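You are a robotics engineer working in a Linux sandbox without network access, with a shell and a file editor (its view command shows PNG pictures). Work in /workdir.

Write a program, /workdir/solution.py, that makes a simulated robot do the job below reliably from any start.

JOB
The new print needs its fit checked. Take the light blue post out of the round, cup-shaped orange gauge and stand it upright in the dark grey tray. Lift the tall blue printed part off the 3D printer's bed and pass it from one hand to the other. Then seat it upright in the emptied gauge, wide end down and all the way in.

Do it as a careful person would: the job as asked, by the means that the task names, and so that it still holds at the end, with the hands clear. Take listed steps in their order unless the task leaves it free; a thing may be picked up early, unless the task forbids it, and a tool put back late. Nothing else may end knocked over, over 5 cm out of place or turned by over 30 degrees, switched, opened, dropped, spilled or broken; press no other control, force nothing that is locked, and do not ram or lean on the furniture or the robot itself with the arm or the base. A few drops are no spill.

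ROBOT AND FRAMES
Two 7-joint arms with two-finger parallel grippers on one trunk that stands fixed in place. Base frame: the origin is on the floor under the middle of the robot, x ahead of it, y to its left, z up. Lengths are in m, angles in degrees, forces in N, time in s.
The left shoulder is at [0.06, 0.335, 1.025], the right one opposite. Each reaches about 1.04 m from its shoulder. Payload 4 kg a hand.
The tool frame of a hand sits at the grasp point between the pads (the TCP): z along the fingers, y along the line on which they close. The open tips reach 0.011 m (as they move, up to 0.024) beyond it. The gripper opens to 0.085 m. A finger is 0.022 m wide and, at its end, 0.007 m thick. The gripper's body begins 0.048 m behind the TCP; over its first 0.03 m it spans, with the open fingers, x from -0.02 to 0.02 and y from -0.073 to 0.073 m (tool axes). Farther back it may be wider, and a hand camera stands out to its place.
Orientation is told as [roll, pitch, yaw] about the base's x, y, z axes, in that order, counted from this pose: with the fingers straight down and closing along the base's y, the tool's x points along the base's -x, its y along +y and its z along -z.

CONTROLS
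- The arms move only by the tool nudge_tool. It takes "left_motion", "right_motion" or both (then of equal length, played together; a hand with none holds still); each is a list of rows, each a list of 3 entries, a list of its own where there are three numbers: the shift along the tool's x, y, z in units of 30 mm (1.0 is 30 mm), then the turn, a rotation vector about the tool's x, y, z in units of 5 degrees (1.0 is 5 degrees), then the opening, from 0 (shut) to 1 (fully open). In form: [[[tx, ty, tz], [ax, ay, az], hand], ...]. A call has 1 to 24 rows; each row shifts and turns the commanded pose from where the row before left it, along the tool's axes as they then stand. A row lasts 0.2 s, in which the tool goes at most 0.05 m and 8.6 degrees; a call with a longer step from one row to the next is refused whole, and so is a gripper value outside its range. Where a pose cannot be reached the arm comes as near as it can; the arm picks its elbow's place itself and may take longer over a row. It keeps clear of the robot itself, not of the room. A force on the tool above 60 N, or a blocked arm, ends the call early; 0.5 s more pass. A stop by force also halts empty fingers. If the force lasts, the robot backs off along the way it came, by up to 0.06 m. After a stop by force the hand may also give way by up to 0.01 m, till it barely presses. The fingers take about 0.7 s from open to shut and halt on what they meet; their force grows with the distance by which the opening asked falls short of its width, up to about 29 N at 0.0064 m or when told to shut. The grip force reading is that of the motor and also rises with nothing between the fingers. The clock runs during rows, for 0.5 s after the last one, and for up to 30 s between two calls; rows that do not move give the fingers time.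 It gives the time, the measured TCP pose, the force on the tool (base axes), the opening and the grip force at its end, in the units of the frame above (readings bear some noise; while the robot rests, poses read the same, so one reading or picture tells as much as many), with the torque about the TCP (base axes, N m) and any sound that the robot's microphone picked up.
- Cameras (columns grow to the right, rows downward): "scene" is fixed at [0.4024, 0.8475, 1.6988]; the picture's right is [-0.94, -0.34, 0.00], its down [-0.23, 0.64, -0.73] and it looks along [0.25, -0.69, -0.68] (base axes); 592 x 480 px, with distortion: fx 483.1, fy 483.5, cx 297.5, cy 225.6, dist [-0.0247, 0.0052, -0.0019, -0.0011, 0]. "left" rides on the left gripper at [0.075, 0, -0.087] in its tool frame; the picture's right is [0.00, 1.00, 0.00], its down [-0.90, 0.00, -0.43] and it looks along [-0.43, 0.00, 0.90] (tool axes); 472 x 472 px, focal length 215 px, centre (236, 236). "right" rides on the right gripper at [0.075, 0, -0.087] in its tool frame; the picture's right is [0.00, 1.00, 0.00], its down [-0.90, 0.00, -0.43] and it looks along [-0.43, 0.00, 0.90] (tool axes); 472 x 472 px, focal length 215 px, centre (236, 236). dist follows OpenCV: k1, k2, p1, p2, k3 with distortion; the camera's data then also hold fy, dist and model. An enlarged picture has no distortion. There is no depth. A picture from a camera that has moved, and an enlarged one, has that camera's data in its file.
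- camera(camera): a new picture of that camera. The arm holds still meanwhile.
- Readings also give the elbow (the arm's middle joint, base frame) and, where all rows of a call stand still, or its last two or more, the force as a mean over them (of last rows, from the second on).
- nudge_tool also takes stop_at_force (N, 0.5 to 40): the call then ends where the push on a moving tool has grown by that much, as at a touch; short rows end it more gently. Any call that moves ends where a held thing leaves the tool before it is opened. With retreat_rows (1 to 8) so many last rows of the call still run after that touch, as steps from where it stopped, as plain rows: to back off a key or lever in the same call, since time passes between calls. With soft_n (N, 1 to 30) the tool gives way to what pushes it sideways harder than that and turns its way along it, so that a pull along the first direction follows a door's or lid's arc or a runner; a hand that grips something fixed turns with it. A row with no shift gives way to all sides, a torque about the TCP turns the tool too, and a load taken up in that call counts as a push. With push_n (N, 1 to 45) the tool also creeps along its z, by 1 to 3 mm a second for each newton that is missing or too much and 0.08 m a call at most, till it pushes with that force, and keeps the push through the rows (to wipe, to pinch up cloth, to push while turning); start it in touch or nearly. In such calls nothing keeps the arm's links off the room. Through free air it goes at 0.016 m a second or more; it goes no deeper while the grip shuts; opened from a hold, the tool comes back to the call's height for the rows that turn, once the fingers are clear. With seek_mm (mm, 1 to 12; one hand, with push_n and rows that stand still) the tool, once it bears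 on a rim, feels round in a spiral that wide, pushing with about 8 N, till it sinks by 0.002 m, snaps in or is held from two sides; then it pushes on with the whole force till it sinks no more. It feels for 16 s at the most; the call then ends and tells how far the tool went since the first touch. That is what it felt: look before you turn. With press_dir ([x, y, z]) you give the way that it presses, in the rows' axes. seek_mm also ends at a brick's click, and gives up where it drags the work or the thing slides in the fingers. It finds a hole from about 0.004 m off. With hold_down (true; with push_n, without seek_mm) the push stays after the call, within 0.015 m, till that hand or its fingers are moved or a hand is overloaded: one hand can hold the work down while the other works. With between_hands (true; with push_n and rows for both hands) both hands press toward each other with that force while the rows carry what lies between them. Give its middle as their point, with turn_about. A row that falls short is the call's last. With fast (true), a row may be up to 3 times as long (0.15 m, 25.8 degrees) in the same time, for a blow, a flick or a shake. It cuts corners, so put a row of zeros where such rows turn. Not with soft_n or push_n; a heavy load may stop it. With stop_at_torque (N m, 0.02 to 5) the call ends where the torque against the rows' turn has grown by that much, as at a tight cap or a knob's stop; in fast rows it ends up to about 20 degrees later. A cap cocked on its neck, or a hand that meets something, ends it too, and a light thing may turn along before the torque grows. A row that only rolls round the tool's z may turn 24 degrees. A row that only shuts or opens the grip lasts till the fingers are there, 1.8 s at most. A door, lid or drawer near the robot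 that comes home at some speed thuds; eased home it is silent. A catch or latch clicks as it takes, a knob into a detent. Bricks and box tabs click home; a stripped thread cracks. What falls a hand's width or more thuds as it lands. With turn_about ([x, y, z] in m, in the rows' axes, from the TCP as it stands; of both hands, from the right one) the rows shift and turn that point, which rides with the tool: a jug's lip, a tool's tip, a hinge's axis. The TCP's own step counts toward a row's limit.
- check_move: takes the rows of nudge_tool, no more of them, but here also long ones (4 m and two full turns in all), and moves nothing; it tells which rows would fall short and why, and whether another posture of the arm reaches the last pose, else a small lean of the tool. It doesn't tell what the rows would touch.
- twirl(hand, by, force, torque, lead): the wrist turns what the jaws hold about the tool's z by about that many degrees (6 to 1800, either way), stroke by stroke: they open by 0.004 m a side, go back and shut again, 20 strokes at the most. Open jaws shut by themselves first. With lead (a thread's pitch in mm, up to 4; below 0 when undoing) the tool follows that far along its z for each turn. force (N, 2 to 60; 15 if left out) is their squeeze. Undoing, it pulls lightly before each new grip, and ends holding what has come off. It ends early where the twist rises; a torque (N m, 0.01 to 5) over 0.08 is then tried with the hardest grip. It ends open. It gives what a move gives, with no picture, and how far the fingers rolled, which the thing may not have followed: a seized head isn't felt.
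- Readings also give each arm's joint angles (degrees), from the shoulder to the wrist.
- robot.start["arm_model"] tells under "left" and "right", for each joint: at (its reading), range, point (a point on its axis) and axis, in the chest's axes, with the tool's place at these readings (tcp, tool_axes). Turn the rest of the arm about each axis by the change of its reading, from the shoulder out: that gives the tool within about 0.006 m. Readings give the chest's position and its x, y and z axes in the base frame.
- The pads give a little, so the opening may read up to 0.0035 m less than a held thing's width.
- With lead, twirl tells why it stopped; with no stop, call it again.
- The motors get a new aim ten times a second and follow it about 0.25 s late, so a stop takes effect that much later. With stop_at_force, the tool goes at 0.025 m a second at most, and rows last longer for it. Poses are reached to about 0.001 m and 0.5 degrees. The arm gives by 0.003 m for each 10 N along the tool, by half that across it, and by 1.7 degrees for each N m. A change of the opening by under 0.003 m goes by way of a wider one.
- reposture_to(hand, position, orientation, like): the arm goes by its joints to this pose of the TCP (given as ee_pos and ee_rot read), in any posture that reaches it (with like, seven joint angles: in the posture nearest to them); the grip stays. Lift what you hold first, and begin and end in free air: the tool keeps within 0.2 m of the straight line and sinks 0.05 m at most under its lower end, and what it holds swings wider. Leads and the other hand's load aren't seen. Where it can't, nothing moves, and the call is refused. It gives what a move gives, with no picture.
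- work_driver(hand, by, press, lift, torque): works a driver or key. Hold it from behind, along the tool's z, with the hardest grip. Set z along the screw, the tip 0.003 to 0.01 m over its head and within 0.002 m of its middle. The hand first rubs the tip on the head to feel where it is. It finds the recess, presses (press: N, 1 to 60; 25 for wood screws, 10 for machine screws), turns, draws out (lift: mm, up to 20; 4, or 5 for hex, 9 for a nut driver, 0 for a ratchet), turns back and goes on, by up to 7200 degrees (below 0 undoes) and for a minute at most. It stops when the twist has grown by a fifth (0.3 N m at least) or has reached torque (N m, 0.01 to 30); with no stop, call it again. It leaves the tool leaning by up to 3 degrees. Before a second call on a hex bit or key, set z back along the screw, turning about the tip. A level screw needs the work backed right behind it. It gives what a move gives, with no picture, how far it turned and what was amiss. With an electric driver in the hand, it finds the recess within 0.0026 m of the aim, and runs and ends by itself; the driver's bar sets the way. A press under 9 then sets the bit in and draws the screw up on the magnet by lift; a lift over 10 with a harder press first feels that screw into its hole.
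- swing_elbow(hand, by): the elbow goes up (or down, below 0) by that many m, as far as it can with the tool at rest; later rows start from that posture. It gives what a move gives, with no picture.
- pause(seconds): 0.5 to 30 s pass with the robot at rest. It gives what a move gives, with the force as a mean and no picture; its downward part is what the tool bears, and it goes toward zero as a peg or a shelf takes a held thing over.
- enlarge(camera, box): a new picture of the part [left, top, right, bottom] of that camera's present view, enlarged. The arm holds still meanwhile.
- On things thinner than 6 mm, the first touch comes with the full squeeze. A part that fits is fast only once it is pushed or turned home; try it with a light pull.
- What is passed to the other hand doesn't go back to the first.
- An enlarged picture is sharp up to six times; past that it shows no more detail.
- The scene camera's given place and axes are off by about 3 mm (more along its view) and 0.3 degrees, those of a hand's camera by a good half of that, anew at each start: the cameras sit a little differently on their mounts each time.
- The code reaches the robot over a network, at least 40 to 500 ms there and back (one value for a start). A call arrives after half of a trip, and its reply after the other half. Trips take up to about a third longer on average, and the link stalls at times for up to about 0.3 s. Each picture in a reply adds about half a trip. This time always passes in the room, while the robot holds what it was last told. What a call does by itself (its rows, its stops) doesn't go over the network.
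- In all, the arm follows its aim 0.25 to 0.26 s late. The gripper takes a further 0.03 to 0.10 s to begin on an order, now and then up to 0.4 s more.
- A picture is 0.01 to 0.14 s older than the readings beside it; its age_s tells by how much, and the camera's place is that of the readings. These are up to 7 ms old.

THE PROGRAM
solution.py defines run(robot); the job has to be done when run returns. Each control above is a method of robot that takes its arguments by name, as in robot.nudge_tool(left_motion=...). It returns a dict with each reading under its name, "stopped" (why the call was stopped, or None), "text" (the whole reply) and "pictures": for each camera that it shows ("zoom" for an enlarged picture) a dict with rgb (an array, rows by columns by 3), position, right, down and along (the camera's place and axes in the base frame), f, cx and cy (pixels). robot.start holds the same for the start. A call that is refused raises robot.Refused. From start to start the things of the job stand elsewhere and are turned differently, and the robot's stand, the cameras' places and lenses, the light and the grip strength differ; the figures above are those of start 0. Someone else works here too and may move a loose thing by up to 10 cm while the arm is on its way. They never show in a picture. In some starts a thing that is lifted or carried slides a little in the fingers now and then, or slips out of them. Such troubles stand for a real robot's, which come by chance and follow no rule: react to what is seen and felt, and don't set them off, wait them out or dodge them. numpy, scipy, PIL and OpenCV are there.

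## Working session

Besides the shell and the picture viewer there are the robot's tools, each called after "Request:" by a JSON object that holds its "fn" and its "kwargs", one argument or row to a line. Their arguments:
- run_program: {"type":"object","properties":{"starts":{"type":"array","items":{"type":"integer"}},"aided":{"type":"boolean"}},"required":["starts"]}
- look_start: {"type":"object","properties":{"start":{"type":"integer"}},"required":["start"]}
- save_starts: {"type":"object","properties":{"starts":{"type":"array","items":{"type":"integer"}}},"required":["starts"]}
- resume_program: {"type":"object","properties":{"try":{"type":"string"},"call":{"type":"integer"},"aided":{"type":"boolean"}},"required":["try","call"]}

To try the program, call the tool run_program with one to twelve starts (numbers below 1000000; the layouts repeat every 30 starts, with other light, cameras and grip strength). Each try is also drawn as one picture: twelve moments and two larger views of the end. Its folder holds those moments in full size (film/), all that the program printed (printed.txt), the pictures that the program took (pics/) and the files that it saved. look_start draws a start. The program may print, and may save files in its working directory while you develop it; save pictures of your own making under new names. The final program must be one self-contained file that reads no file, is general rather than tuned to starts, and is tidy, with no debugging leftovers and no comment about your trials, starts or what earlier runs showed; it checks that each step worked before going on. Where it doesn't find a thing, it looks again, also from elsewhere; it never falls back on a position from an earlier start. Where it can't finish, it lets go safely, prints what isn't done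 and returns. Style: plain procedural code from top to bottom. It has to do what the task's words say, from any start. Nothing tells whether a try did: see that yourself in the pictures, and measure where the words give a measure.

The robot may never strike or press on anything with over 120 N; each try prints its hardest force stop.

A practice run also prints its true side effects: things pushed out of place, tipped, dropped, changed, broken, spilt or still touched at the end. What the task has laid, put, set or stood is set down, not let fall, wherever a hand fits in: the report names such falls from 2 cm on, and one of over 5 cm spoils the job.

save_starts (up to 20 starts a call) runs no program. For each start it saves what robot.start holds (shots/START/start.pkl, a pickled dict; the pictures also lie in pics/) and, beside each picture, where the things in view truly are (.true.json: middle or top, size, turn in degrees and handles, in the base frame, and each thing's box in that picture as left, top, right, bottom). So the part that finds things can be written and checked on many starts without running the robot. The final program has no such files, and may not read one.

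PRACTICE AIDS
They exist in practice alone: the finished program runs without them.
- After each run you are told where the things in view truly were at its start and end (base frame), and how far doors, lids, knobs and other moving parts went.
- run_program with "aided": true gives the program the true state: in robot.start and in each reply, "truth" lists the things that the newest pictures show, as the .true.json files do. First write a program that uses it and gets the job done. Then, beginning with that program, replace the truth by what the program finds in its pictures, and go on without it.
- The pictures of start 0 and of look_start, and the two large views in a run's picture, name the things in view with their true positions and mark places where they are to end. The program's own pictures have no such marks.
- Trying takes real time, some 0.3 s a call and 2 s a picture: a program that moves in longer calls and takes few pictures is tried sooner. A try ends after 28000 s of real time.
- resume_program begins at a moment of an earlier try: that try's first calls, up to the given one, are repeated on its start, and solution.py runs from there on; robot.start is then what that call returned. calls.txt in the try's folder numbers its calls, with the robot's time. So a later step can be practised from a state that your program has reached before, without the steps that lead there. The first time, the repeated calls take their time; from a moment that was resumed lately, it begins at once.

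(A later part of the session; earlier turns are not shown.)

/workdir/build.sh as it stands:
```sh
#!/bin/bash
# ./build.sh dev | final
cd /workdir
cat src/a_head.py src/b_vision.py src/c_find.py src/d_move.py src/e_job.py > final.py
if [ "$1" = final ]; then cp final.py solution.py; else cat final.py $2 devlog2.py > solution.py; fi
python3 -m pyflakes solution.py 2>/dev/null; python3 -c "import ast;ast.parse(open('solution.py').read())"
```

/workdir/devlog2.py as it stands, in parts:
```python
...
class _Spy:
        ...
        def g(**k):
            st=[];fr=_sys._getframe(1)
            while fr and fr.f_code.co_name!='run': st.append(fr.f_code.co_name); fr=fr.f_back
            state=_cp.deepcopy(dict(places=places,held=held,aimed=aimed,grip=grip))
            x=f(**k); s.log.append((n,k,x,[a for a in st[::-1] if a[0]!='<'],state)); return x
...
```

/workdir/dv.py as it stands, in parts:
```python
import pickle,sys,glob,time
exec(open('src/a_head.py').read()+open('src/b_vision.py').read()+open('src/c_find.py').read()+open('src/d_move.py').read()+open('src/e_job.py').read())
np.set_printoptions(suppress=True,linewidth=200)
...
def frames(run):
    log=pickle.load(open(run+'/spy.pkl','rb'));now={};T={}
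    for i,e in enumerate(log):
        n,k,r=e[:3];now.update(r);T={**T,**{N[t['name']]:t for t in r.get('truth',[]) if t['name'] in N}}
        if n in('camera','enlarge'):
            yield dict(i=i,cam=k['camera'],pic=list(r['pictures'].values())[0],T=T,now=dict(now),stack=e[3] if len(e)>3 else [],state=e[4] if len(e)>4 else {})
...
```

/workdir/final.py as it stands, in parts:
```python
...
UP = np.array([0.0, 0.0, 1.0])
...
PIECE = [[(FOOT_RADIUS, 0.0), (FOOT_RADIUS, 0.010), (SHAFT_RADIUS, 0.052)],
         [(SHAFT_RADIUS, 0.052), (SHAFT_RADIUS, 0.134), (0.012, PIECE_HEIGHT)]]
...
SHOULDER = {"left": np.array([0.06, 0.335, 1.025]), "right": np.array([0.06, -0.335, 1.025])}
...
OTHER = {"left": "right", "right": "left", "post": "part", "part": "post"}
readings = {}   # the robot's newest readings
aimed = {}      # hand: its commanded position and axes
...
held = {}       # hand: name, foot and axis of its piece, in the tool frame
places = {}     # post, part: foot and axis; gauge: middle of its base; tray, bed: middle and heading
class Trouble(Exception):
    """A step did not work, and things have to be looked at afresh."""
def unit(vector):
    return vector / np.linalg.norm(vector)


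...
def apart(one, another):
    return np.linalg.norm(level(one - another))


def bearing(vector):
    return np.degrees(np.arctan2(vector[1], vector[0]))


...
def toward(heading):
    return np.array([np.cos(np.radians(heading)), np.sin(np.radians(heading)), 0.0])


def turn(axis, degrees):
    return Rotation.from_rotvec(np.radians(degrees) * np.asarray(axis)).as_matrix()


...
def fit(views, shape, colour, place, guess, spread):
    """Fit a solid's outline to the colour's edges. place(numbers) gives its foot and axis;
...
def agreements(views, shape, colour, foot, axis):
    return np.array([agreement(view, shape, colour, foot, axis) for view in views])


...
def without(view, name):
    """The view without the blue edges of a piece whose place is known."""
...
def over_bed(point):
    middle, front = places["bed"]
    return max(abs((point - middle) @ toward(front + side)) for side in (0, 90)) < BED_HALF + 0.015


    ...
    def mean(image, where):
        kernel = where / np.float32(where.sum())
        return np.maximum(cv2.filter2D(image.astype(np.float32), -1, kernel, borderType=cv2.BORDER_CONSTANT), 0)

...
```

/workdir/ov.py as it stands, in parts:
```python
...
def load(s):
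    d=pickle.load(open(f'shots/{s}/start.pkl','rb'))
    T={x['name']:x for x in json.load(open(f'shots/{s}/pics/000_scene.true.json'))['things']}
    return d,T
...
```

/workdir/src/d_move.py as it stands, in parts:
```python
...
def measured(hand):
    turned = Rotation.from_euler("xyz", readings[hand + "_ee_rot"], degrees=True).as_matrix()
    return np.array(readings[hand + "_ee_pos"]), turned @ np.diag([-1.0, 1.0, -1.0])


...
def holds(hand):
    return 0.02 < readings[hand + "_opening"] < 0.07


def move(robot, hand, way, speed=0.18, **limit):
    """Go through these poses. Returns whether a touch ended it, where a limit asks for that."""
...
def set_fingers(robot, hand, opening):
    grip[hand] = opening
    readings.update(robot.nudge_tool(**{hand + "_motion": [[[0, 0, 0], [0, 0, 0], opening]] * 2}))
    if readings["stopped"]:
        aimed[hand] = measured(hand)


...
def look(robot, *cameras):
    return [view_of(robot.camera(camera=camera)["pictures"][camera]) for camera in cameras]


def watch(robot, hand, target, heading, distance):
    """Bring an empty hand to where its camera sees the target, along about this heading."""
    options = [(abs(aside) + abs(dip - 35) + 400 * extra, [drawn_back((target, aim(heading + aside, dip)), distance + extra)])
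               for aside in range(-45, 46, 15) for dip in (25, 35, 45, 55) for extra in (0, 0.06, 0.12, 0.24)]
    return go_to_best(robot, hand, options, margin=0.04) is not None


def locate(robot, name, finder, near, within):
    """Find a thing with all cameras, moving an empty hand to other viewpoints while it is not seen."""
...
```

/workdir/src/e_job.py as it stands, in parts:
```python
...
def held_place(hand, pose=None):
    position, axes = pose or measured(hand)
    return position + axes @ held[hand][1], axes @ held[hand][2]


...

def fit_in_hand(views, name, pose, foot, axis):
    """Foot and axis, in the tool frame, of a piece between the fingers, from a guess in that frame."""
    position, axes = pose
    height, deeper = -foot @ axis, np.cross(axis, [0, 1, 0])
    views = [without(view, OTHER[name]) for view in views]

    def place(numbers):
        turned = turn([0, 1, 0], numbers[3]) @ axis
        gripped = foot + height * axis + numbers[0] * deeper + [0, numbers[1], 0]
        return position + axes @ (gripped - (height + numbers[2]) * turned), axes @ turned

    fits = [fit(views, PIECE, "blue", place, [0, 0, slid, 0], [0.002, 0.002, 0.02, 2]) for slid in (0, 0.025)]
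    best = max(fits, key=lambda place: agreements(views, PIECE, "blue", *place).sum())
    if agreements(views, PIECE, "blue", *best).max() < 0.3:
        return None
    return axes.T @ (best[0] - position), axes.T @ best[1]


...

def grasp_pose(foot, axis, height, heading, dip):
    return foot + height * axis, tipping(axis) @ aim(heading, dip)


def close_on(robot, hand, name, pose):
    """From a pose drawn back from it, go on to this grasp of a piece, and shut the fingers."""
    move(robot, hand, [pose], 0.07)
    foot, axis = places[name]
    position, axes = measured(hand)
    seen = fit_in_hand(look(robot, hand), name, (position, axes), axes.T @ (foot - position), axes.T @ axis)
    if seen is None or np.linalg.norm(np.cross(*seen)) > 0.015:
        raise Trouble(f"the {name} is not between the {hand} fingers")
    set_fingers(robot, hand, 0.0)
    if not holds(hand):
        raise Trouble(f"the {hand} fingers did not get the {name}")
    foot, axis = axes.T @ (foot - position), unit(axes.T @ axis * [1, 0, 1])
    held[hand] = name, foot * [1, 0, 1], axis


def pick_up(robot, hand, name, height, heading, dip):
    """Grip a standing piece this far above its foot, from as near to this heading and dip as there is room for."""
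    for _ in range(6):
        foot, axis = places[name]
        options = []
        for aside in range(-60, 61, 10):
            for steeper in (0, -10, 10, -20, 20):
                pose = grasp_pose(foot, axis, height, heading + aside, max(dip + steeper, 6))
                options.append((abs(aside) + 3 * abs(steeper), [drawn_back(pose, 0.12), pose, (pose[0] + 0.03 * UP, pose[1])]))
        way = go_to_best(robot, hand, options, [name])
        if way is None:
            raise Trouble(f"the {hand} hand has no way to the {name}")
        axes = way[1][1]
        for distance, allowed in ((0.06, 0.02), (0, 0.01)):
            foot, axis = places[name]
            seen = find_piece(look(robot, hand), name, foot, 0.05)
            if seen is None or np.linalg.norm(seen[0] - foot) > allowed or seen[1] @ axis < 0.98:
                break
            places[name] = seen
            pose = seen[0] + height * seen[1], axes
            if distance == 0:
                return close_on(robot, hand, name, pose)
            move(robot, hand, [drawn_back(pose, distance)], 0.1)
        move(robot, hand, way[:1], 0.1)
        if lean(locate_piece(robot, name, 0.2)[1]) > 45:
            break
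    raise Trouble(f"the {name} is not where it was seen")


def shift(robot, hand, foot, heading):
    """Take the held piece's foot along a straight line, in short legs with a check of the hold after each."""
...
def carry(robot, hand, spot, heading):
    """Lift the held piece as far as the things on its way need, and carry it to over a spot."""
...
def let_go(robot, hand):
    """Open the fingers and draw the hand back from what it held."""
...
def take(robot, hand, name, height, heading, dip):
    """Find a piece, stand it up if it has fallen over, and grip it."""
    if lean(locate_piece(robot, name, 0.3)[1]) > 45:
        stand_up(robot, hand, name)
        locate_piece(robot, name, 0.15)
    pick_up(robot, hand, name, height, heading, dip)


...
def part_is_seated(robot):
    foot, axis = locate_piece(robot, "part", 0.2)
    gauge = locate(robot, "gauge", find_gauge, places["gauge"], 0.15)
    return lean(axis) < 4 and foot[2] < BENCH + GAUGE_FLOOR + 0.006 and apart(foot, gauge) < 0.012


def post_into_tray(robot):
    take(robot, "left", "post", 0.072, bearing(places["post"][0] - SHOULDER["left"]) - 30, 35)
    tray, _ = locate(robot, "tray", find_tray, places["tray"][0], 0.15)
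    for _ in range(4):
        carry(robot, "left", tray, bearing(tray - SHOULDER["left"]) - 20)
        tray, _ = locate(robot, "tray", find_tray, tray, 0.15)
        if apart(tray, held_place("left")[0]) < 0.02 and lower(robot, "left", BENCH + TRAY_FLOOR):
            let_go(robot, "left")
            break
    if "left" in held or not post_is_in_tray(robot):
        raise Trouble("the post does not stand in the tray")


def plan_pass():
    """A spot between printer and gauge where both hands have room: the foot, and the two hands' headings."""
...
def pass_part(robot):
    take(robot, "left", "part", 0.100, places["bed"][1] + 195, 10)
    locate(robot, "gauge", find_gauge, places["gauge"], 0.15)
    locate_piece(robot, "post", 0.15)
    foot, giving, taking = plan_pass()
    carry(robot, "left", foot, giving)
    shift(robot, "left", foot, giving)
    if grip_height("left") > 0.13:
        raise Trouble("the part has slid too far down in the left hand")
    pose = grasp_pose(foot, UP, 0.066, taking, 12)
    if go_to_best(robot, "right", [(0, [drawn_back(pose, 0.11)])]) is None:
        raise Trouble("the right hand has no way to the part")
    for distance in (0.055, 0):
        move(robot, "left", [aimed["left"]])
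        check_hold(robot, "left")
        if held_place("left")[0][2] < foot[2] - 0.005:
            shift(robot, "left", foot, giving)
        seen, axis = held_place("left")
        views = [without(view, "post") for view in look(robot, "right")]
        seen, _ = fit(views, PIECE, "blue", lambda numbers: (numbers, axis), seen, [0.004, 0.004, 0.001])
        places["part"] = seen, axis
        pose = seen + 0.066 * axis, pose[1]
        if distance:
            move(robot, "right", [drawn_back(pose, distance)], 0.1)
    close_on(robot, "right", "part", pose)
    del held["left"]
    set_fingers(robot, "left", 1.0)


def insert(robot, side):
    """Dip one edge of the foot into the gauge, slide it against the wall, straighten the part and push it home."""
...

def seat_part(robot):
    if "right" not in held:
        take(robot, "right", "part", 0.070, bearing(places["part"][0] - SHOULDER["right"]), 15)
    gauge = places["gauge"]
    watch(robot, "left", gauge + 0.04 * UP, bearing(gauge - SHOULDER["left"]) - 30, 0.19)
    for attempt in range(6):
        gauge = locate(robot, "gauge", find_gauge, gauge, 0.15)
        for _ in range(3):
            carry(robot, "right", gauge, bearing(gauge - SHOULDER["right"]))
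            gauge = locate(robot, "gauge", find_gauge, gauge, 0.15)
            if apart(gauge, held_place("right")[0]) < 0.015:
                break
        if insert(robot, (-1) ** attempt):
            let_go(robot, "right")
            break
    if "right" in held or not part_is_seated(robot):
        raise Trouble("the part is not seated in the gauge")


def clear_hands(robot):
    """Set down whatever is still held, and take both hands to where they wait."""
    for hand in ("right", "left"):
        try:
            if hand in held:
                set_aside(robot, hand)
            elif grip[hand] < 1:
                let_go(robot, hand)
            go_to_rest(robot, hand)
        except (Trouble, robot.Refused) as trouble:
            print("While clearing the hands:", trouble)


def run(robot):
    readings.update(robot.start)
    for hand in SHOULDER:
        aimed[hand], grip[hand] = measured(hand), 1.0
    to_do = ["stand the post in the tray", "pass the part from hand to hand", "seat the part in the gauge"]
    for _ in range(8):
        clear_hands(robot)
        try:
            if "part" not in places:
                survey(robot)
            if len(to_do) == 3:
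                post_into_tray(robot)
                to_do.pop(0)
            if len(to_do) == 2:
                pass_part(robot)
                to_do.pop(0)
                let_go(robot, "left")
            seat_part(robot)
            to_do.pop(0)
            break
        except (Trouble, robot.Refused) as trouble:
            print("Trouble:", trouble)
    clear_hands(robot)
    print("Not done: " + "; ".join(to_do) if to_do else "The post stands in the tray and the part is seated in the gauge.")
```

View /workdir/v/a.png

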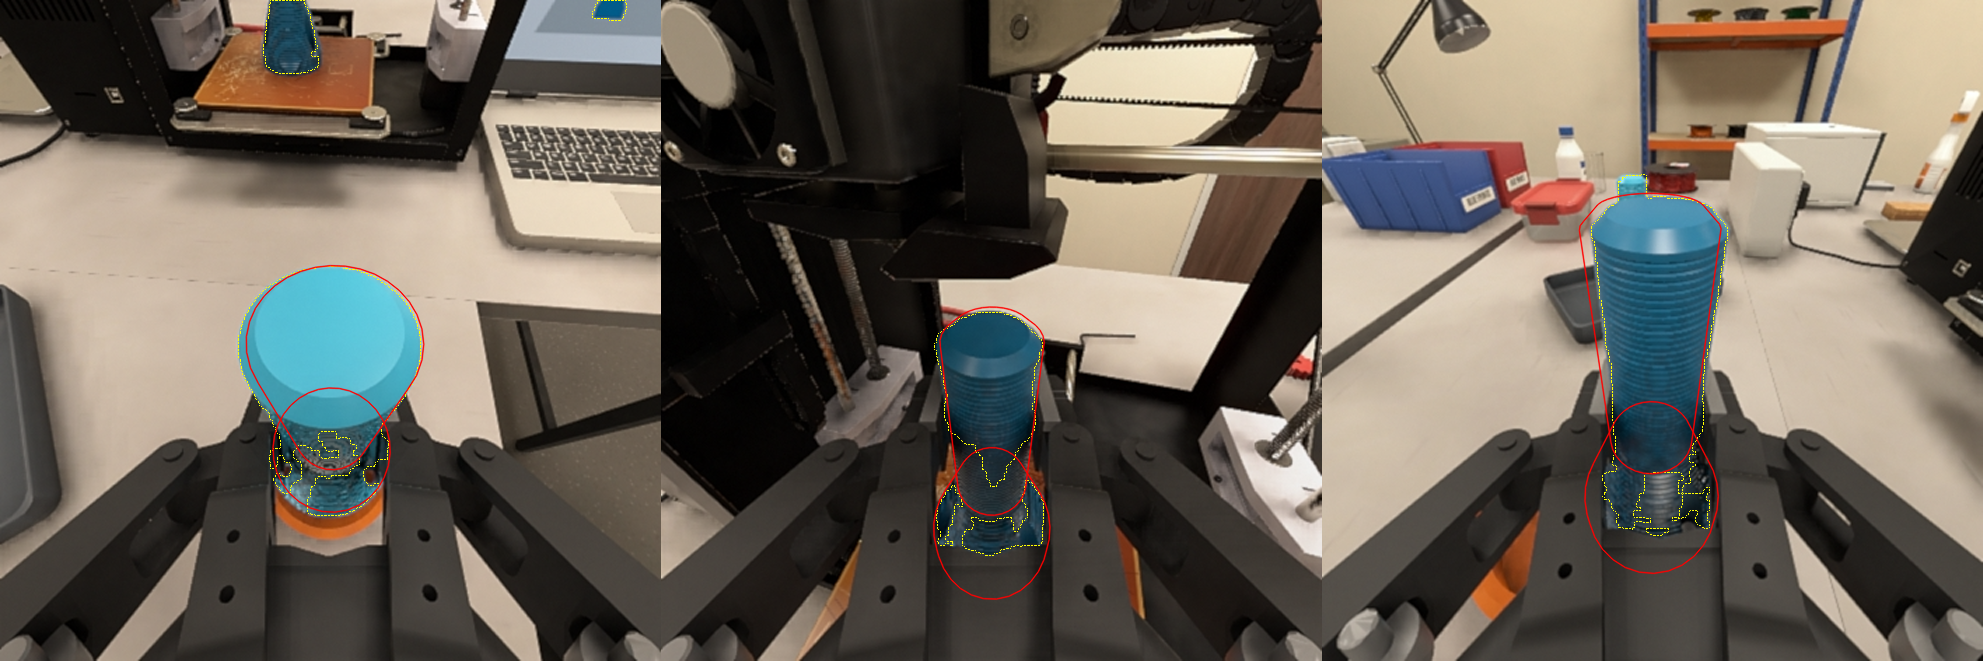

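```bash
cd /workdir; python3 - <<'E'
s=open('src/e_job.py').read()
a=s.index('def fit_in_hand');b=s.index('def grasp_pose')
s=s[:a]+'''def fit_in_hand(robot, hand, name, foot, axis, from_the_side=False):
    """Foot and axis, in the tool frame, of a piece between the fingers, from a guess in that frame.
    The hand's own camera sees only the end beyond the fingers; a tilt takes the other hand's view as well."""
    position, axes = measured(hand)
    height, deeper = -foot @ axis, np.cross(axis, [0, 1, 0])
    views = [without(view, OTHER[name]) for view in look(robot, *([hand, OTHER[hand]] if from_the_side else [hand]))]
    fingers_row = views[0]["centre"][1] + 0.33 * views[0]["f"]
    views[0] = {**views[0], "blue blobs": [blob[blob[:, 1] < fingers_row] for blob in views[0]["blue blobs"]]}

    def place(numbers):
        turned = turn([0, 1, 0], numbers[3]) @ axis
        gripped = foot + height * axis + numbers[0] * deeper + [0, numbers[1], 0]
        return position + axes @ (gripped - (height + numbers[2]) * turned), axes @ turned

    spread = [0.002, 0.002, 0.02, 2 if from_the_side else 0.001]
    fits = [fit(views, PIECE, "blue", place, [0, 0, slid, 0], spread) for slid in (0, 0.025)]
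    best = max(fits, key=lambda place: agreements(views, PIECE, "blue", *place).sum())
    if agreements(views, PIECE, "blue", *best).max() < 0.15:
        raise Trouble(f"the {name} is not seen between the {hand} fingers")
    return axes.T @ (best[0] - position), axes.T @ best[1]


def check_hold(robot, hand, from_the_side=False):
    """See how far the piece has slid in the fingers and, from the side, how it has turned in them."""
    name, foot, axis = held[hand]
    seen_foot, seen_axis = fit_in_hand(robot, hand, name, foot, axis, from_the_side)
    if from_the_side:
        foot = seen_foot * [1, 0, 1]
        axis = seen_axis if np.linalg.norm(seen_axis - axis) > 0.02 else axis
    else:
        foot = foot + (seen_foot - foot) @ axis * axis
    held[hand] = name, foot, axis


'''+s[b:]
a=s.index('    seen = fit_in_hand(look(robot, hand), name, (position, axes)');b=s.index('def pick_up')
s=s[:a]+'''    foot, axis = axes.T @ (foot - position), axes.T @ axis
    if np.linalg.norm(np.cross(*fit_in_hand(robot, hand, name, foot, axis))) > 0.012:
        raise Trouble(f"the {name} is not in the middle of the {hand} fingers")
    set_fingers(robot, hand, 0.0)
    if not holds(hand):
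        raise Trouble(f"the {hand} fingers did not get the {name}")
    held[hand] = name, foot * [1, 0, 1], unit(axis * [1, 0, 1])


'''+s[b:]
s=s.replace('''    foot, giving, taking = plan_pass()
    carry(robot, "left", foot, giving)
''','''    foot, giving, taking = plan_pass()
    bed, front = places["bed"]
    start = held_place("left")[0]
    if over_bed(start):
        carry(robot, "left", start + (0.175 - (start - bed) @ toward(front)) * toward(front), front + 180)
    carry(robot, "left", foot, giving)
''')
a=s.index('''        move(robot, "left", [aimed["left"]])''');b=s.index('''        if distance:
            move(robot, "right"''')
s=s[:a]+'''        check_hold(robot, "left", from_the_side=True)
        if held_place("left")[0][2] < foot[2] - 0.005:
            shift(robot, "left", foot, giving)
        seen, axis = places["part"] = held_place("left")
        pose = grasp_pose(seen, axis, 0.066, taking, 12)
'''+s[b:]
a=s.index('def seat_part');b=s.index('def clear_hands')
s=s[:a]+'''def seat_part(robot):
    if "right" not in held:
        take(robot, "right", "part", 0.070, bearing(places["part"][0] - SHOULDER["right"]), 15)
    gauge = locate(robot, "gauge", find_gauge, places["gauge"], 0.15)
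    for side in (1, -1):
        for _ in range(4):
            watch(robot, "left", gauge + 0.06 * UP, bearing(gauge - SHOULDER["left"]) - 30, 0.17)
            carry(robot, "right", gauge, bearing(gauge - SHOULDER["right"]))
            gauge = locate(robot, "gauge", find_gauge, gauge, 0.15)
            if apart(gauge, held_place("right")[0]) < 0.015:
                break
        check_hold(robot, "right", from_the_side=True)
        if insert(robot, side):
            let_go(robot, "right")
            break
    if "right" in held or not part_is_seated(robot):
        raise Trouble("the part is not seated in the gauge")


'''+s[b:]
s=s.replace("for _ in range(8):\n        clear_hands","for _ in range(4):\n        clear_hands")
open('src/e_job.py','w').write(s)
E
cat > t3.py <<'E'
exec(open('/workdir/dv.py').read())
class R:
    def camera(s,camera): return {'pictures':{camera:s.p[camera]}}
res={}
for run in sorted(glob.glob('runs/008_*')):
    F=list(frames(run))
    for j,f in enumerate(F):
        h=f['cam']
        if h=='scene' or not .02<f['now'][h+'_opening']<.07: continue
        readings.update(f['now']);p,A=measured(h)
        n=min(('post','part'),key=lambda n:np.linalg.norm(p-f['T'][n]['centre']))
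        if f['T'][n]['tilt']>1: continue
        places.clear();places[OTHER[n]]=(np.array(f['T'][OTHER[n]]['centre'])-.069*UP,UP)
        foot=A.T@(np.array(f['T'][n]['centre'])-.069*UP-p);ax=A.T@UP
        r=R();r.p={g['cam']:g['pic'] for g in F if g['now']['t']==f['now']['t']}
        for side in (False,True):
            if side and not(OTHER[h] in r.p and n=='part' and np.linalg.norm(measured(OTHER[h])[0]-p)>.05): continue
            for sl in (0,.022):
                try:
                    a,b=fit_in_hand(r,h,n,foot+sl*ax,ax,side)
                    res.setdefault((h,n,side,sl),[]).append(np.r_[1000*(a-foot)@ax,1000*(a-foot)@np.cross(ax,[0,1,0]),1000*(a-foot)[1],np.degrees(np.cross(ax,b)[1])])
                except Trouble as e: print(run,f['i'],e)
for k,v in res.items():
    v=np.array(v);print(k,len(v),'mean',v.mean(0).round(1),'sd',v.std(0).round(1),'max',abs(v).max(0).round(1))
E
python3 t3.py
```

```text
('left', 'post', False, 0) 20 mean [ 1.4 -0.2  0.4 -0. ] sd [1.4 1.6 1.7 0. ] max [3.8 3.1 3.8 0. ]
('left', 'post', False, 0.022) 20 mean [ 1.4 -0.2  0.4 -0. ] sd [1.4 1.6 1.7 0. ] max [3.8 3.1 3.8 0. ]
('left', 'part', False, 0) 30 mean [ 0.9 -0.4  0.3 -0. ] sd [1.1 1.8 1.6 0. ] max [3.1 3.3 3.4 0. ]
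('left', 'part', False, 0.022) 30 mean [ 0.9 -0.4  0.3 -0. ] sd [1.1 1.7 1.6 0. ] max [3.1 3.3 3.4 0. ]
('left', 'part', True, 0) 10 mean [0.8 0.2 0.4 0. ] sd [0.9 1.9 1.5 0.6] max [2.2 2.8 3.3 1. ]
('left', 'part', True, 0.022) 10 mean [0.8 0.2 0.4 0. ] sd [0.9 1.9 1.5 0.6] max [2.2 2.8 3.3 1. ]
('right', 'part', False, 0) 19 mean [-0.7  1.3  0.4 -0. ] sd [2.1 2.5 1.5 0. ] max [4.  7.3 2.9 0. ]
('right', 'part', False, 0.022) 19 mean [-0.7  1.3  0.4 -0. ] sd [2.1 2.5 1.5 0. ] max [4.  7.3 2.9 0. ]
('right', 'part', True, 0) 19 mean [ 0.2 -0.7  0.3 -0.5] sd [2.6 2.4 1.4 1.3] max [8.5 5.6 2.7 3.5]
('right', 'part', True, 0.022) 19 mean [-0.4 -0.9  0.3 -0.6] sd [1.9 2.3 1.4 1.3] max [4.  5.6 2.7 3.5]
```

```bash
cd /workdir; ./build.sh dev; cat > summ.py <<'E'
import pickle,sys,numpy as np
from scipy.spatial.transform import Rotation as Rot
N={'light blue printed post':'post','blue printed part':'part','finished parts tray':'tray','orange flange gauge':'gauge'}
for f in sys.argv[1:]:
    log=pickle.load(open(f+'/spy.pkl','rb'));now={};T={};prev={};prel={};ev=[];T0=None;F=0;qm=999;ins=0;pics=0
    for i,(n,k,r,st,state) in enumerate(log):
        now.update(r);T.update({N[t['name']]:t for t in r.get('truth',[]) if t['name'] in N});T0=T0 or dict(T)
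        pics+=n=='camera'
        if n=='nudge_tool':
            F=max(F,*[np.linalg.norm(r[h+'_contact_force']) for h in('left','right')])
            qm=min(qm,*[(np.array([175,126,175,145,175,117,175])-np.abs(r[h+'_joint angles'])).min() for h in('left','right')])
            if 'heard' in r['text']: ev.append(f'{i} thud')
        if n=='camera' and st[-4:-1]==['insert','check_hold','fit_in_hand']: ins+=1
        for t in r.get('truth',[]):
            if t['name'] not in N: continue
            m=N[t['name']];c=np.array(t['centre']);hs=[h for h in('left','right') if m in('post','part') and .015<now[h+'_opening']<.07 and np.linalg.norm(c-now[h+'_ee_pos'])<.09]
            if hs:
                h=hs[0];R=Rot.from_euler('xyz',now[h+'_ee_rot'],degrees=True).as_matrix();rel=R.T@(c-now[h+'_ee_pos'])
                if (m,h) in prel and np.linalg.norm(rel-prel[m,h])>.004: ev.append(f"{i} {m} slid {1000*np.linalg.norm(rel-prel[m,h]):.0f} {h[0]} tilt{t['tilt']}")
                prel[m,h]=rel
            else:
                prel={k:v for k,v in prel.items() if k[0]!=m}
                if m in prev and np.linalg.norm(c-prev[m])>.012: ev.append(f"{i} {'>'.join(st[:3])} {m} {prev[m]}->{c} tilt{t['tilt']}")
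            prev[m]=c
        ev+=[f'{i} "{s[:110]}"' for s in r.get('said',[]) if 'The post stands' not in s]
    out=f"{f[5:]} t={now['t']:.0f} pics={pics} F={F:.0f} qmargin={qm:.0f} ins={ins}"
    if T:
        c={m:np.array(t['centre']) for m,t in T.items()};y=np.radians(T['tray']['yaw']);d=(c['post']-c['tray'])[:2]@np.array([[np.cos(y),-np.sin(y)],[np.sin(y),np.cos(y)]])
        ok=abs(c['post'][2]-.973)<.002 and T['post']['tilt']<2 and (abs(d)<[.065,.03]).all() and abs(c['part'][2]-.975)<.002 and np.linalg.norm((c['part']-c['gauge'])[:2])<.003
        out+=f" post{np.round(1000*d).astype(int)} gauge moved {1000*np.linalg.norm(c['gauge']-T0['gauge']['centre']):.0f} "+('OK' if ok else 'FAIL')
    print(out)
    for e in ev: print('     ',e)
E
```

```text
(no output)
```

Request:
{"fn": "run_program", "kwargs": {
  "starts": [0,7,13,14],
  "aided": true
}}

```text
start 0: the program ran to its end; ended at 177 s after 141 calls; force stops 0; side effects: none; picture: runs/010_start0/film.png
truly, at the start (base frame, m): light blue printed post middle [0.594, 0.24, 0.975], turned 45.0 degrees; finished parts tray middle [0.79, 0.439, 0.914], turned -8.0 degrees; blue printed part middle [0.917, 0.021, 1.058], turned 45.0 degrees; orange flange gauge middle [0.594, 0.24, 0.915], turned 45.0 degrees; laptop middle [0.598, -0.26, 0.91], turned 45.0 degrees; rubber stamp middle [0.3, -0.378, 0.939], turned 45.0 degrees; near touch panel middle [0.294, 0.579, 0.919], turned 49.0 degrees
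truly, at the end (base frame, m): light blue printed post middle [0.79, 0.448, 0.973], turned 74.0 degrees; finished parts tray middle [0.79, 0.439, 0.914], turned -8.0 degrees; blue printed part middle [0.59, 0.246, 0.975], turned 12.0 degrees; orange flange gauge middle [0.59, 0.246, 0.915], turned 46.0 degrees; laptop middle [0.598, -0.26, 0.91], turned 45.0 degrees; rubber stamp middle [0.3, -0.378, 0.939], turned 45.0 degrees; near touch panel middle [0.294, 0.579, 0.919], turned 49.0 degrees
truly, parts that move: print bed slides from 0 (shut) to 170 (open) mm: 0 at the start, 0 to 0 on the way, -0 at the end; left airtight box clip turns from 0 (shut) to 95 (open) degrees: 0 at the start, 0 to 0 on the way, 0 at the end; gantry cable chain slides from 0 (shut) to 85 (open) mm: 0 at the start, 0 to 0.1 on the way, 0.1 at the end; bed cable chain slides from 0 (shut) to 85 (open) mm: 0 at the start, 0 to 0 on the way, -0 at the end; print head slides from 0 (shut) to 110 (open) mm: 0 at the start, 0 to 0 on the way, 0 at the end; printer gantry slides from 0 (shut) to 168 (open) mm: 0 at the start, 0 to 0.1 on the way, 0.1 at the end; head cable chain slides from 0 (shut) to 55 (open) mm: 0 at the start, 0 to 0 on the way, 0 at the end
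[141] The post stands in the tray and the part is seated in the gauge.

start 7: the program ran to its end; ended at 197 s after 228 calls; force stops 0; side effects: none; picture: runs/010_start7/film.png
truly, at the start (base frame, m): light blue printed post middle [0.605, 0.322, 0.975], turned 45.0 degrees; finished parts tray middle [0.537, 0.539, 0.914], turned -137.0 degrees; blue printed part middle [0.917, 0.091, 1.058], turned 45.0 degrees; orange flange gauge middle [0.605, 0.322, 0.915], turned 45.0 degrees; laptop middle [0.598, -0.189, 0.91], turned 45.0 degrees; near touch panel middle [0.294, 0.65, 0.919], turned 49.0 degrees; rubber stamp middle [0.3, -0.308, 0.939], turned 45.0 degrees; near touch panel stop button middle [0.314, 0.774, 0.951], slid to -0.0 (shut 0.0, open 0.005); laptop lid middle [0.751, -0.343, 1.026], turned to 128.1 degrees (shut 0.0, open 135.0)
truly, at the end (base frame, m): light blue printed post middle [0.538, 0.535, 0.973], turned 107.0 degrees; finished parts tray middle [0.537, 0.539, 0.914], turned -137.0 degrees; blue printed part middle [0.605, 0.329, 0.975], turned 14.0 degrees; orange flange gauge middle [0.605, 0.329, 0.915], turned 44.0 degrees; laptop middle [0.598, -0.189, 0.91], turned 45.0 degrees; rubber stamp middle [0.3, -0.308, 0.939], turned 45.0 degrees; job card middle [0.41, -0.396, 0.901], turned 135.0 degrees; laptop lid middle [0.751, -0.343, 1.026], turned to 128.1 degrees (shut 0.0, open 135.0)
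truly, parts that move: near touch panel stop button slides from 0 (shut) to 5 (open) mm: -0 at the start, -0 to -0 on the way, -0 at the end; laptop lid turns from 0 (shut) to 135 (open) degrees: 128.1 at the start, 128.1 to 128.1 on the way, 128.1 at the end; print bed slides from 0 (shut) to 170 (open) mm: 0 at the start, 0 to 0 on the way, 0 at the end; bed cable chain slides from 0 (shut) to 85 (open) mm: 0 at the start, 0 to 0 on the way, 0 at the end; left airtight box clip turns from 0 (shut) to 95 (open) degrees: 0 at the start, 0 to 0 on the way, 0 at the end; gantry cable chain slides from 0 (shut) to 85 (open) mm: 0 at the start, 0 to 0 on the way, 0 at the end; print head slides from 0 (shut) to 110 (open) mm: 0 at the start, 0 to 0 on the way, 0 at the end; printer gantry slides from 0 (shut) to 168 (open) mm: 0 at the start, 0 to 0.1 on the way, 0.1 at the end
[62] Trouble: the post does not stand in the tray
[228] The post stands in the tray and the part is seated in the gauge.

start 13: the program ran to its end; ended at 146 s after 147 calls; force stops 0; side effects: none; picture: runs/010_start13/film.png
truly, at the start (base frame, m): light blue printed post middle [0.634, 0.281, 0.975], turned 45.0 degrees; finished parts tray middle [0.886, 0.537, 0.914], turned -51.0 degrees; blue printed part middle [0.952, 0.056, 1.058], turned 45.0 degrees; orange flange gauge middle [0.634, 0.281, 0.915], turned 45.0 degrees; rubber stamp middle [0.336, -0.343, 0.939], turned 45.0 degrees; laptop middle [0.633, -0.225, 0.91], turned 45.0 degrees; near touch panel middle [0.329, 0.615, 0.919], turned 49.0 degrees
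truly, at the end (base frame, m): light blue printed post middle [0.894, 0.548, 0.973], turned 76.0 degrees; finished parts tray middle [0.886, 0.537, 0.914], turned -51.0 degrees; blue printed part middle [0.63, 0.285, 0.975], turned 20.0 degrees; orange flange gauge middle [0.63, 0.285, 0.915], turned 45.0 degrees; laptop middle [0.633, -0.225, 0.91], turned 45.0 degrees; rubber stamp middle [0.336, -0.343, 0.939], turned 45.0 degrees; job card middle [0.445, -0.431, 0.901], turned 135.0 degrees; near touch panel middle [0.329, 0.615, 0.919], turned 49.0 degrees
truly, parts that move: print bed slides from 0 (shut) to 170 (open) mm: 0 at the start, 0 to 0 on the way, 0 at the end; bed cable chain slides from 0 (shut) to 85 (open) mm: 0 at the start, 0 to 0 on the way, 0 at the end; gantry cable chain slides from 0 (shut) to 85 (open) mm: 0 at the start, 0 to 0.1 on the way, 0.1 at the end; left airtight box clip turns from 0 (shut) to 95 (open) degrees: 0 at the start, 0 to 0 on the way, 0 at the end; print head slides from 0 (shut) to 110 (open) mm: 0 at the start, 0 to 0 on the way, 0 at the end; printer gantry slides from 0 (shut) to 168 (open) mm: 0 at the start, 0 to 0.1 on the way, 0.1 at the end; head cable chain slides from 0 (shut) to 55 (open) mm: 0 at the start, 0 to 0 on the way, 0 at the end; near touch panel stop button slides from 0 (shut) to 5 (open) mm: -0 at the start, -0 to -0 on the way, -0 at the end
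[147] The post stands in the tray and the part is seated in the gauge.

start 14: the program ran to its end; ended at 211 s after 203 calls; force stops 0; side effects: none; picture: runs/010_start14/film.png
truly, at the start (base frame, m): light blue printed post middle [0.613, 0.259, 0.975], turned 45.0 degrees; finished parts tray middle [0.885, 0.551, 0.914], turned 34.0 degrees; blue printed part middle [0.917, 0.021, 1.058], turned 45.0 degrees; orange flange gauge middle [0.613, 0.259, 0.915], turned 45.0 degrees; near touch panel middle [0.294, 0.579, 0.919], turned 49.0 degrees; laptop middle [0.598, -0.26, 0.91], turned 45.0 degrees
truly, at the end (base frame, m): light blue printed post middle [0.884, 0.566, 0.973], turned 78.0 degrees; finished parts tray middle [0.885, 0.551, 0.914], turned 34.0 degrees; blue printed part middle [0.612, 0.264, 0.975], turned 17.0 degrees; orange flange gauge middle [0.612, 0.264, 0.915], turned 44.0 degrees; laptop middle [0.598, -0.26, 0.91], turned 45.0 degrees; rubber stamp middle [0.3, -0.378, 0.939], turned 45.0 degrees; near touch panel middle [0.294, 0.579, 0.919], turned 49.0 degrees
truly, parts that move: print bed slides from 0 (shut) to 170 (open) mm: 0 at the start, 0 to 0 on the way, 0 at the end; bed cable chain slides from 0 (shut) to 85 (open) mm: 0 at the start, 0 to 0 on the way, 0 at the end; gantry cable chain slides from 0 (shut) to 85 (open) mm: 0 at the start, 0 to 0.1 on the way, 0.1 at the end; left airtight box clip turns from 0 (shut) to 95 (open) degrees: 0 at the start, 0 to 0 on the way, 0 at the end; print head slides from 0 (shut) to 110 (open) mm: 0 at the start, 0 to 0 on the way, 0 at the end; printer gantry slides from 0 (shut) to 168 (open) mm: 0 at the start, 0 to 0.1 on the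 way, 0.1 at the end; head cable chain slides from 0 (shut) to 55 (open) mm: 0 at the start, 0 to 0 on the way, 0 at the end; near touch panel stop button slides from 0 (shut) to 5 (open) mm: -0 at the start, -0 to -0 on the way, -0 at the end
[90] Trouble: the part is not seen between the left fingers
[93] While clearing the hands: the part is not seen between the left fingers
[103] Trouble: the left hand has no way to the part
[203] The post stands in the tray and the part is seated in the gauge.
```

```bash
cd /workdir; python3 summ.py runs/010_*
```

```text
010_start0 t=177 pics=81 F=4 qmargin=16 ins=1 post[-1  9] gauge moved 7 OK
010_start13 t=146 pics=84 F=2 qmargin=17 ins=1 post[-4 13] gauge moved 6 OK
      27 post slid 18 l tilt4
      76 part slid 28 l tilt0
010_start14 t=211 pics=114 F=41 qmargin=4 ins=1 post[ 8 13] gauge moved 5 OK
      89 part slid 51 l tilt0
      90 "Trouble: the part is not seen between the left fingers"
      93 "While clearing the hands: the part is not seen between the left fingers"
      103 "Trouble: the left hand has no way to the part"
      105 part slid 31 l tilt1
010_start7 t=197 pics=126 F=5 qmargin=9 ins=2 post[2 4] gauge moved 7 OK
      62 "Trouble: the post does not stand in the tray"
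```

```bash
cd /workdir; python3 trace.py runs/010_start14 78 135; python3 trace.py runs/010_start7 20 70; ls -l --time-style=full-iso runs/010_*/spy.pkl runs/009*/spy.pkl solution.py; nproc
```

```text
       left:h=97~[4,-2,1]/0v0
78 pass_part>carry>shift l [857,84,1116] o 31 F [1,-1,-1] q    
       left:h=97~[3,-3,2]/0v0
80 pass_part>carry>shift l [823,117,1116] o 31 F [0,0,0] q    
       left:h=98~[3,-4,2]/0v0
82 pass_part>carry>shift l [791,152,1117] o 31 F [0,0,0] q    
       left:h=98~[3,-4,1]/0v0
85 pass_part>carry>shift l [791,151,1081] o 31 F [1,0,-1] q    
       left:h=98~[3,-3,0]/0v0
87 pass_part>carry>shift l [790,150,1046] o 31 F [0,1,-1] q    
       left:h=99~[3,-4,0]/0v0
89 pass_part>carry>shift l [738,177,1047] o 31 F [0,0,3] q    
   SAID Trouble: the part is not seen between the left fingers
92 set_aside>carry>shift l [729,182,1048] o 31 F [0,0,3] q    
   SAID While clearing the hands: the part is not seen between the left fingers
       part~[-1,0,4]/0v0
98 take>pick_up>go_to_best l [641,231,1077] o 31 F [0,-2,41] q [-3,20,8,124,55,-51,-30]   
100 pass_part>take>pick_up l [641,231,1077] o 31 F [1,-2,41] q    
   SAID Trouble: the left hand has no way to the part
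       part~[3,1,-2]/12v9
105 set_aside>carry>shift l [630,241,1045] o 31 F [0,1,41] q    
       left:h=114~[-7,4,1]/1v1
107 set_aside>carry>shift l [631,241,1045] o 31 F [2,1,21] q    
       left:h=114~[-7,4,1]/1v1
109 set_aside>carry>shift l [630,241,1045] o 31 F [2,0,20] q    
       left:h=114~[-7,4,1]/1v1
111 set_aside>carry>shift l [655,212,1043] o 31 F [0,1,9] q    
       left:h=113~[-6,3,2]/2v5
113 set_aside>carry>shift l [655,212,1043] o 31 F [1,2,9] q    
       left:h=113~[-5,3,2]/2v5
115 set_aside>carry>shift l [655,212,1043] o 31 F [0,1,9] q    
       left:h=113~[-5,3,1]/2v5
117 set_aside>carry>shift l [684,182,1043] o 31 F [0,0,-1] q    
       left:h=113~[-4,3,1]/3v6
119 set_aside>carry>shift l [684,181,1043] o 31 F [0,0,0] q    
       left:h=113~[-5,3,1]/3v6
121 set_aside>carry>shift l [684,181,1043] o 31 F [0,0,-1] q    
       left:h=113~[-5,3,1]/3v6
123 clear_hands>set_aside>lower l [680,182,1018] o 31 F [1,0,2] q  stopped in row 9 (left hand): the force on the tool changed   
       part~[-5,2,1]/2v6
125 set_aside>let_go>set_fingers l [680,182,1017] o 85 F [0,0,0] q    
126 clear_hands>set_aside>let_go l [596,231,1038] o 85 F [0,0,-1] q    
128 clear_hands>go_to_rest l [470,271,1170] o 85 F [-2,0,0] q [-18,-17,0,126,114,-40,-96]   
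       part~[-1,-1,4]/0v0
133 take>pick_up>go_to_best l [572,241,1025] o 85 F [0,0,0] q [-11,30,6,141,48,-76,-9]   
       part~[3,-3,3]/0v0
135 pass_part>take>pick_up l [627,208,1014] o 85 F [1,-1,-1] q    
end t 211.1 {'post': ([0.884, 0.566, 0.973], 0), 'tray': ([0.885, 0.551, 0.914], 0), 'part': ([0.612, 0.264, 0.975], 0), 'gauge': ([0.612, 0.264, 0.915], 0)}
       post~[3,1,-3]/0v0
20 take>pick_up>close_on l [606,321,975] o 85 F [-1,0,0] q    
22 pick_up>close_on>set_fingers l [606,321,975] o 31 F [0,0,0] q    
       left:h=71~[2,-1,-2]/0v0
27 locate>watch>go_to_best r [342,364,1075] o 86 F [-1,0,-1] q [98,37,27,86,73,23,-103]   
       tray~[-13,-11]
32 post_into_tray>carry>shift l [607,322,1020] o 31 F [-1,0,-1] q    
       left:h=69~[2,-2,0]/0v0
34 post_into_tray>carry>shift l [585,374,1020] o 31 F [0,0,-1] q    
       left:h=69~[2,-1,0]/0v0
36 post_into_tray>carry>shift l [564,426,1019] o 31 F [0,-1,0] q    
       left:h=69~[2,-1,-1]/0v0
38 post_into_tray>carry>shift l [544,477,1016] o 31 F [0,0,-1] q    
       left:h=69~[3,0,0]/0v0
40 post_into_tray>carry>shift l [523,528,1015] o 31 F [-1,1,0] q    
       left:h=69~[3,0,0]/0v0
       tray~[-23,14]
46 post_into_tray>carry>shift l [513,554,1019] o 31 F [0,0,-1] q    
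       left:h=69~[2,0,0]/0v0
       tray~[-13,-6]
52 post_into_tray>carry>shift l [523,531,1018] o 31 F [0,0,0] q    
       left:h=69~[3,0,0]/0v0
       tray~[-18,19]
58 post_into_tray>carry>shift l [517,559,1015] o 31 F [-1,-1,-1] q    
       left:h=69~[3,0,0]/0v0
   SAID Trouble: the post does not stand in the tray
       tray~[-13,-6]
64 clear_hands>go_to_rest r [445,-98,1168] o 86 F [0,0,0] q [66,-20,39,130,116,-10,-97]   
65 clear_hands>go_to_rest r [450,-100,1170] o 86 F [0,0,0] q [8,-12,0,128,97,-32,-81]   
67 set_aside>carry>shift l [561,521,1016] o 31 F [0,0,0] q    
       left:h=69~[2,0,-1]/0v0
69 set_aside>carry>shift l [604,487,1015] o 31 F [0,0,0] q    
end t 196.8 {'post': ([0.538, 0.535, 0.973], 0), 'tray': ([0.537, 0.539, 0.914], 0), 'part': ([0.605, 0.329, 0.975], 0), 'gauge': ([0.605, 0.329, 0.915], 0)}
-rw-r--r-- 1 agent agent 385443202 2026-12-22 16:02:23.085269470 +0000 runs/009_start0/spy.pkl
-rw-r--r-- 1 agent agent  59786405 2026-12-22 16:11:15.473288928 +0000 runs/010_start0/spy.pkl
-rw-r--r-- 1 agent agent  61837345 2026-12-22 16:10:44.581287799 +0000 runs/010_start13/spy.pkl
-rw-r--r-- 1 agent agent  83014883 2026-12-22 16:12:39.389291996 +0000 runs/010_start14/spy.pkl
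-rw-r--r-- 1 agent agent  91673190 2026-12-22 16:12:39.053291983 +0000 runs/010_start7/spy.pkl
-rw-r--r-- 1 agent agent     44277 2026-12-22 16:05:36.121221070 +0000 solution.py
2
```

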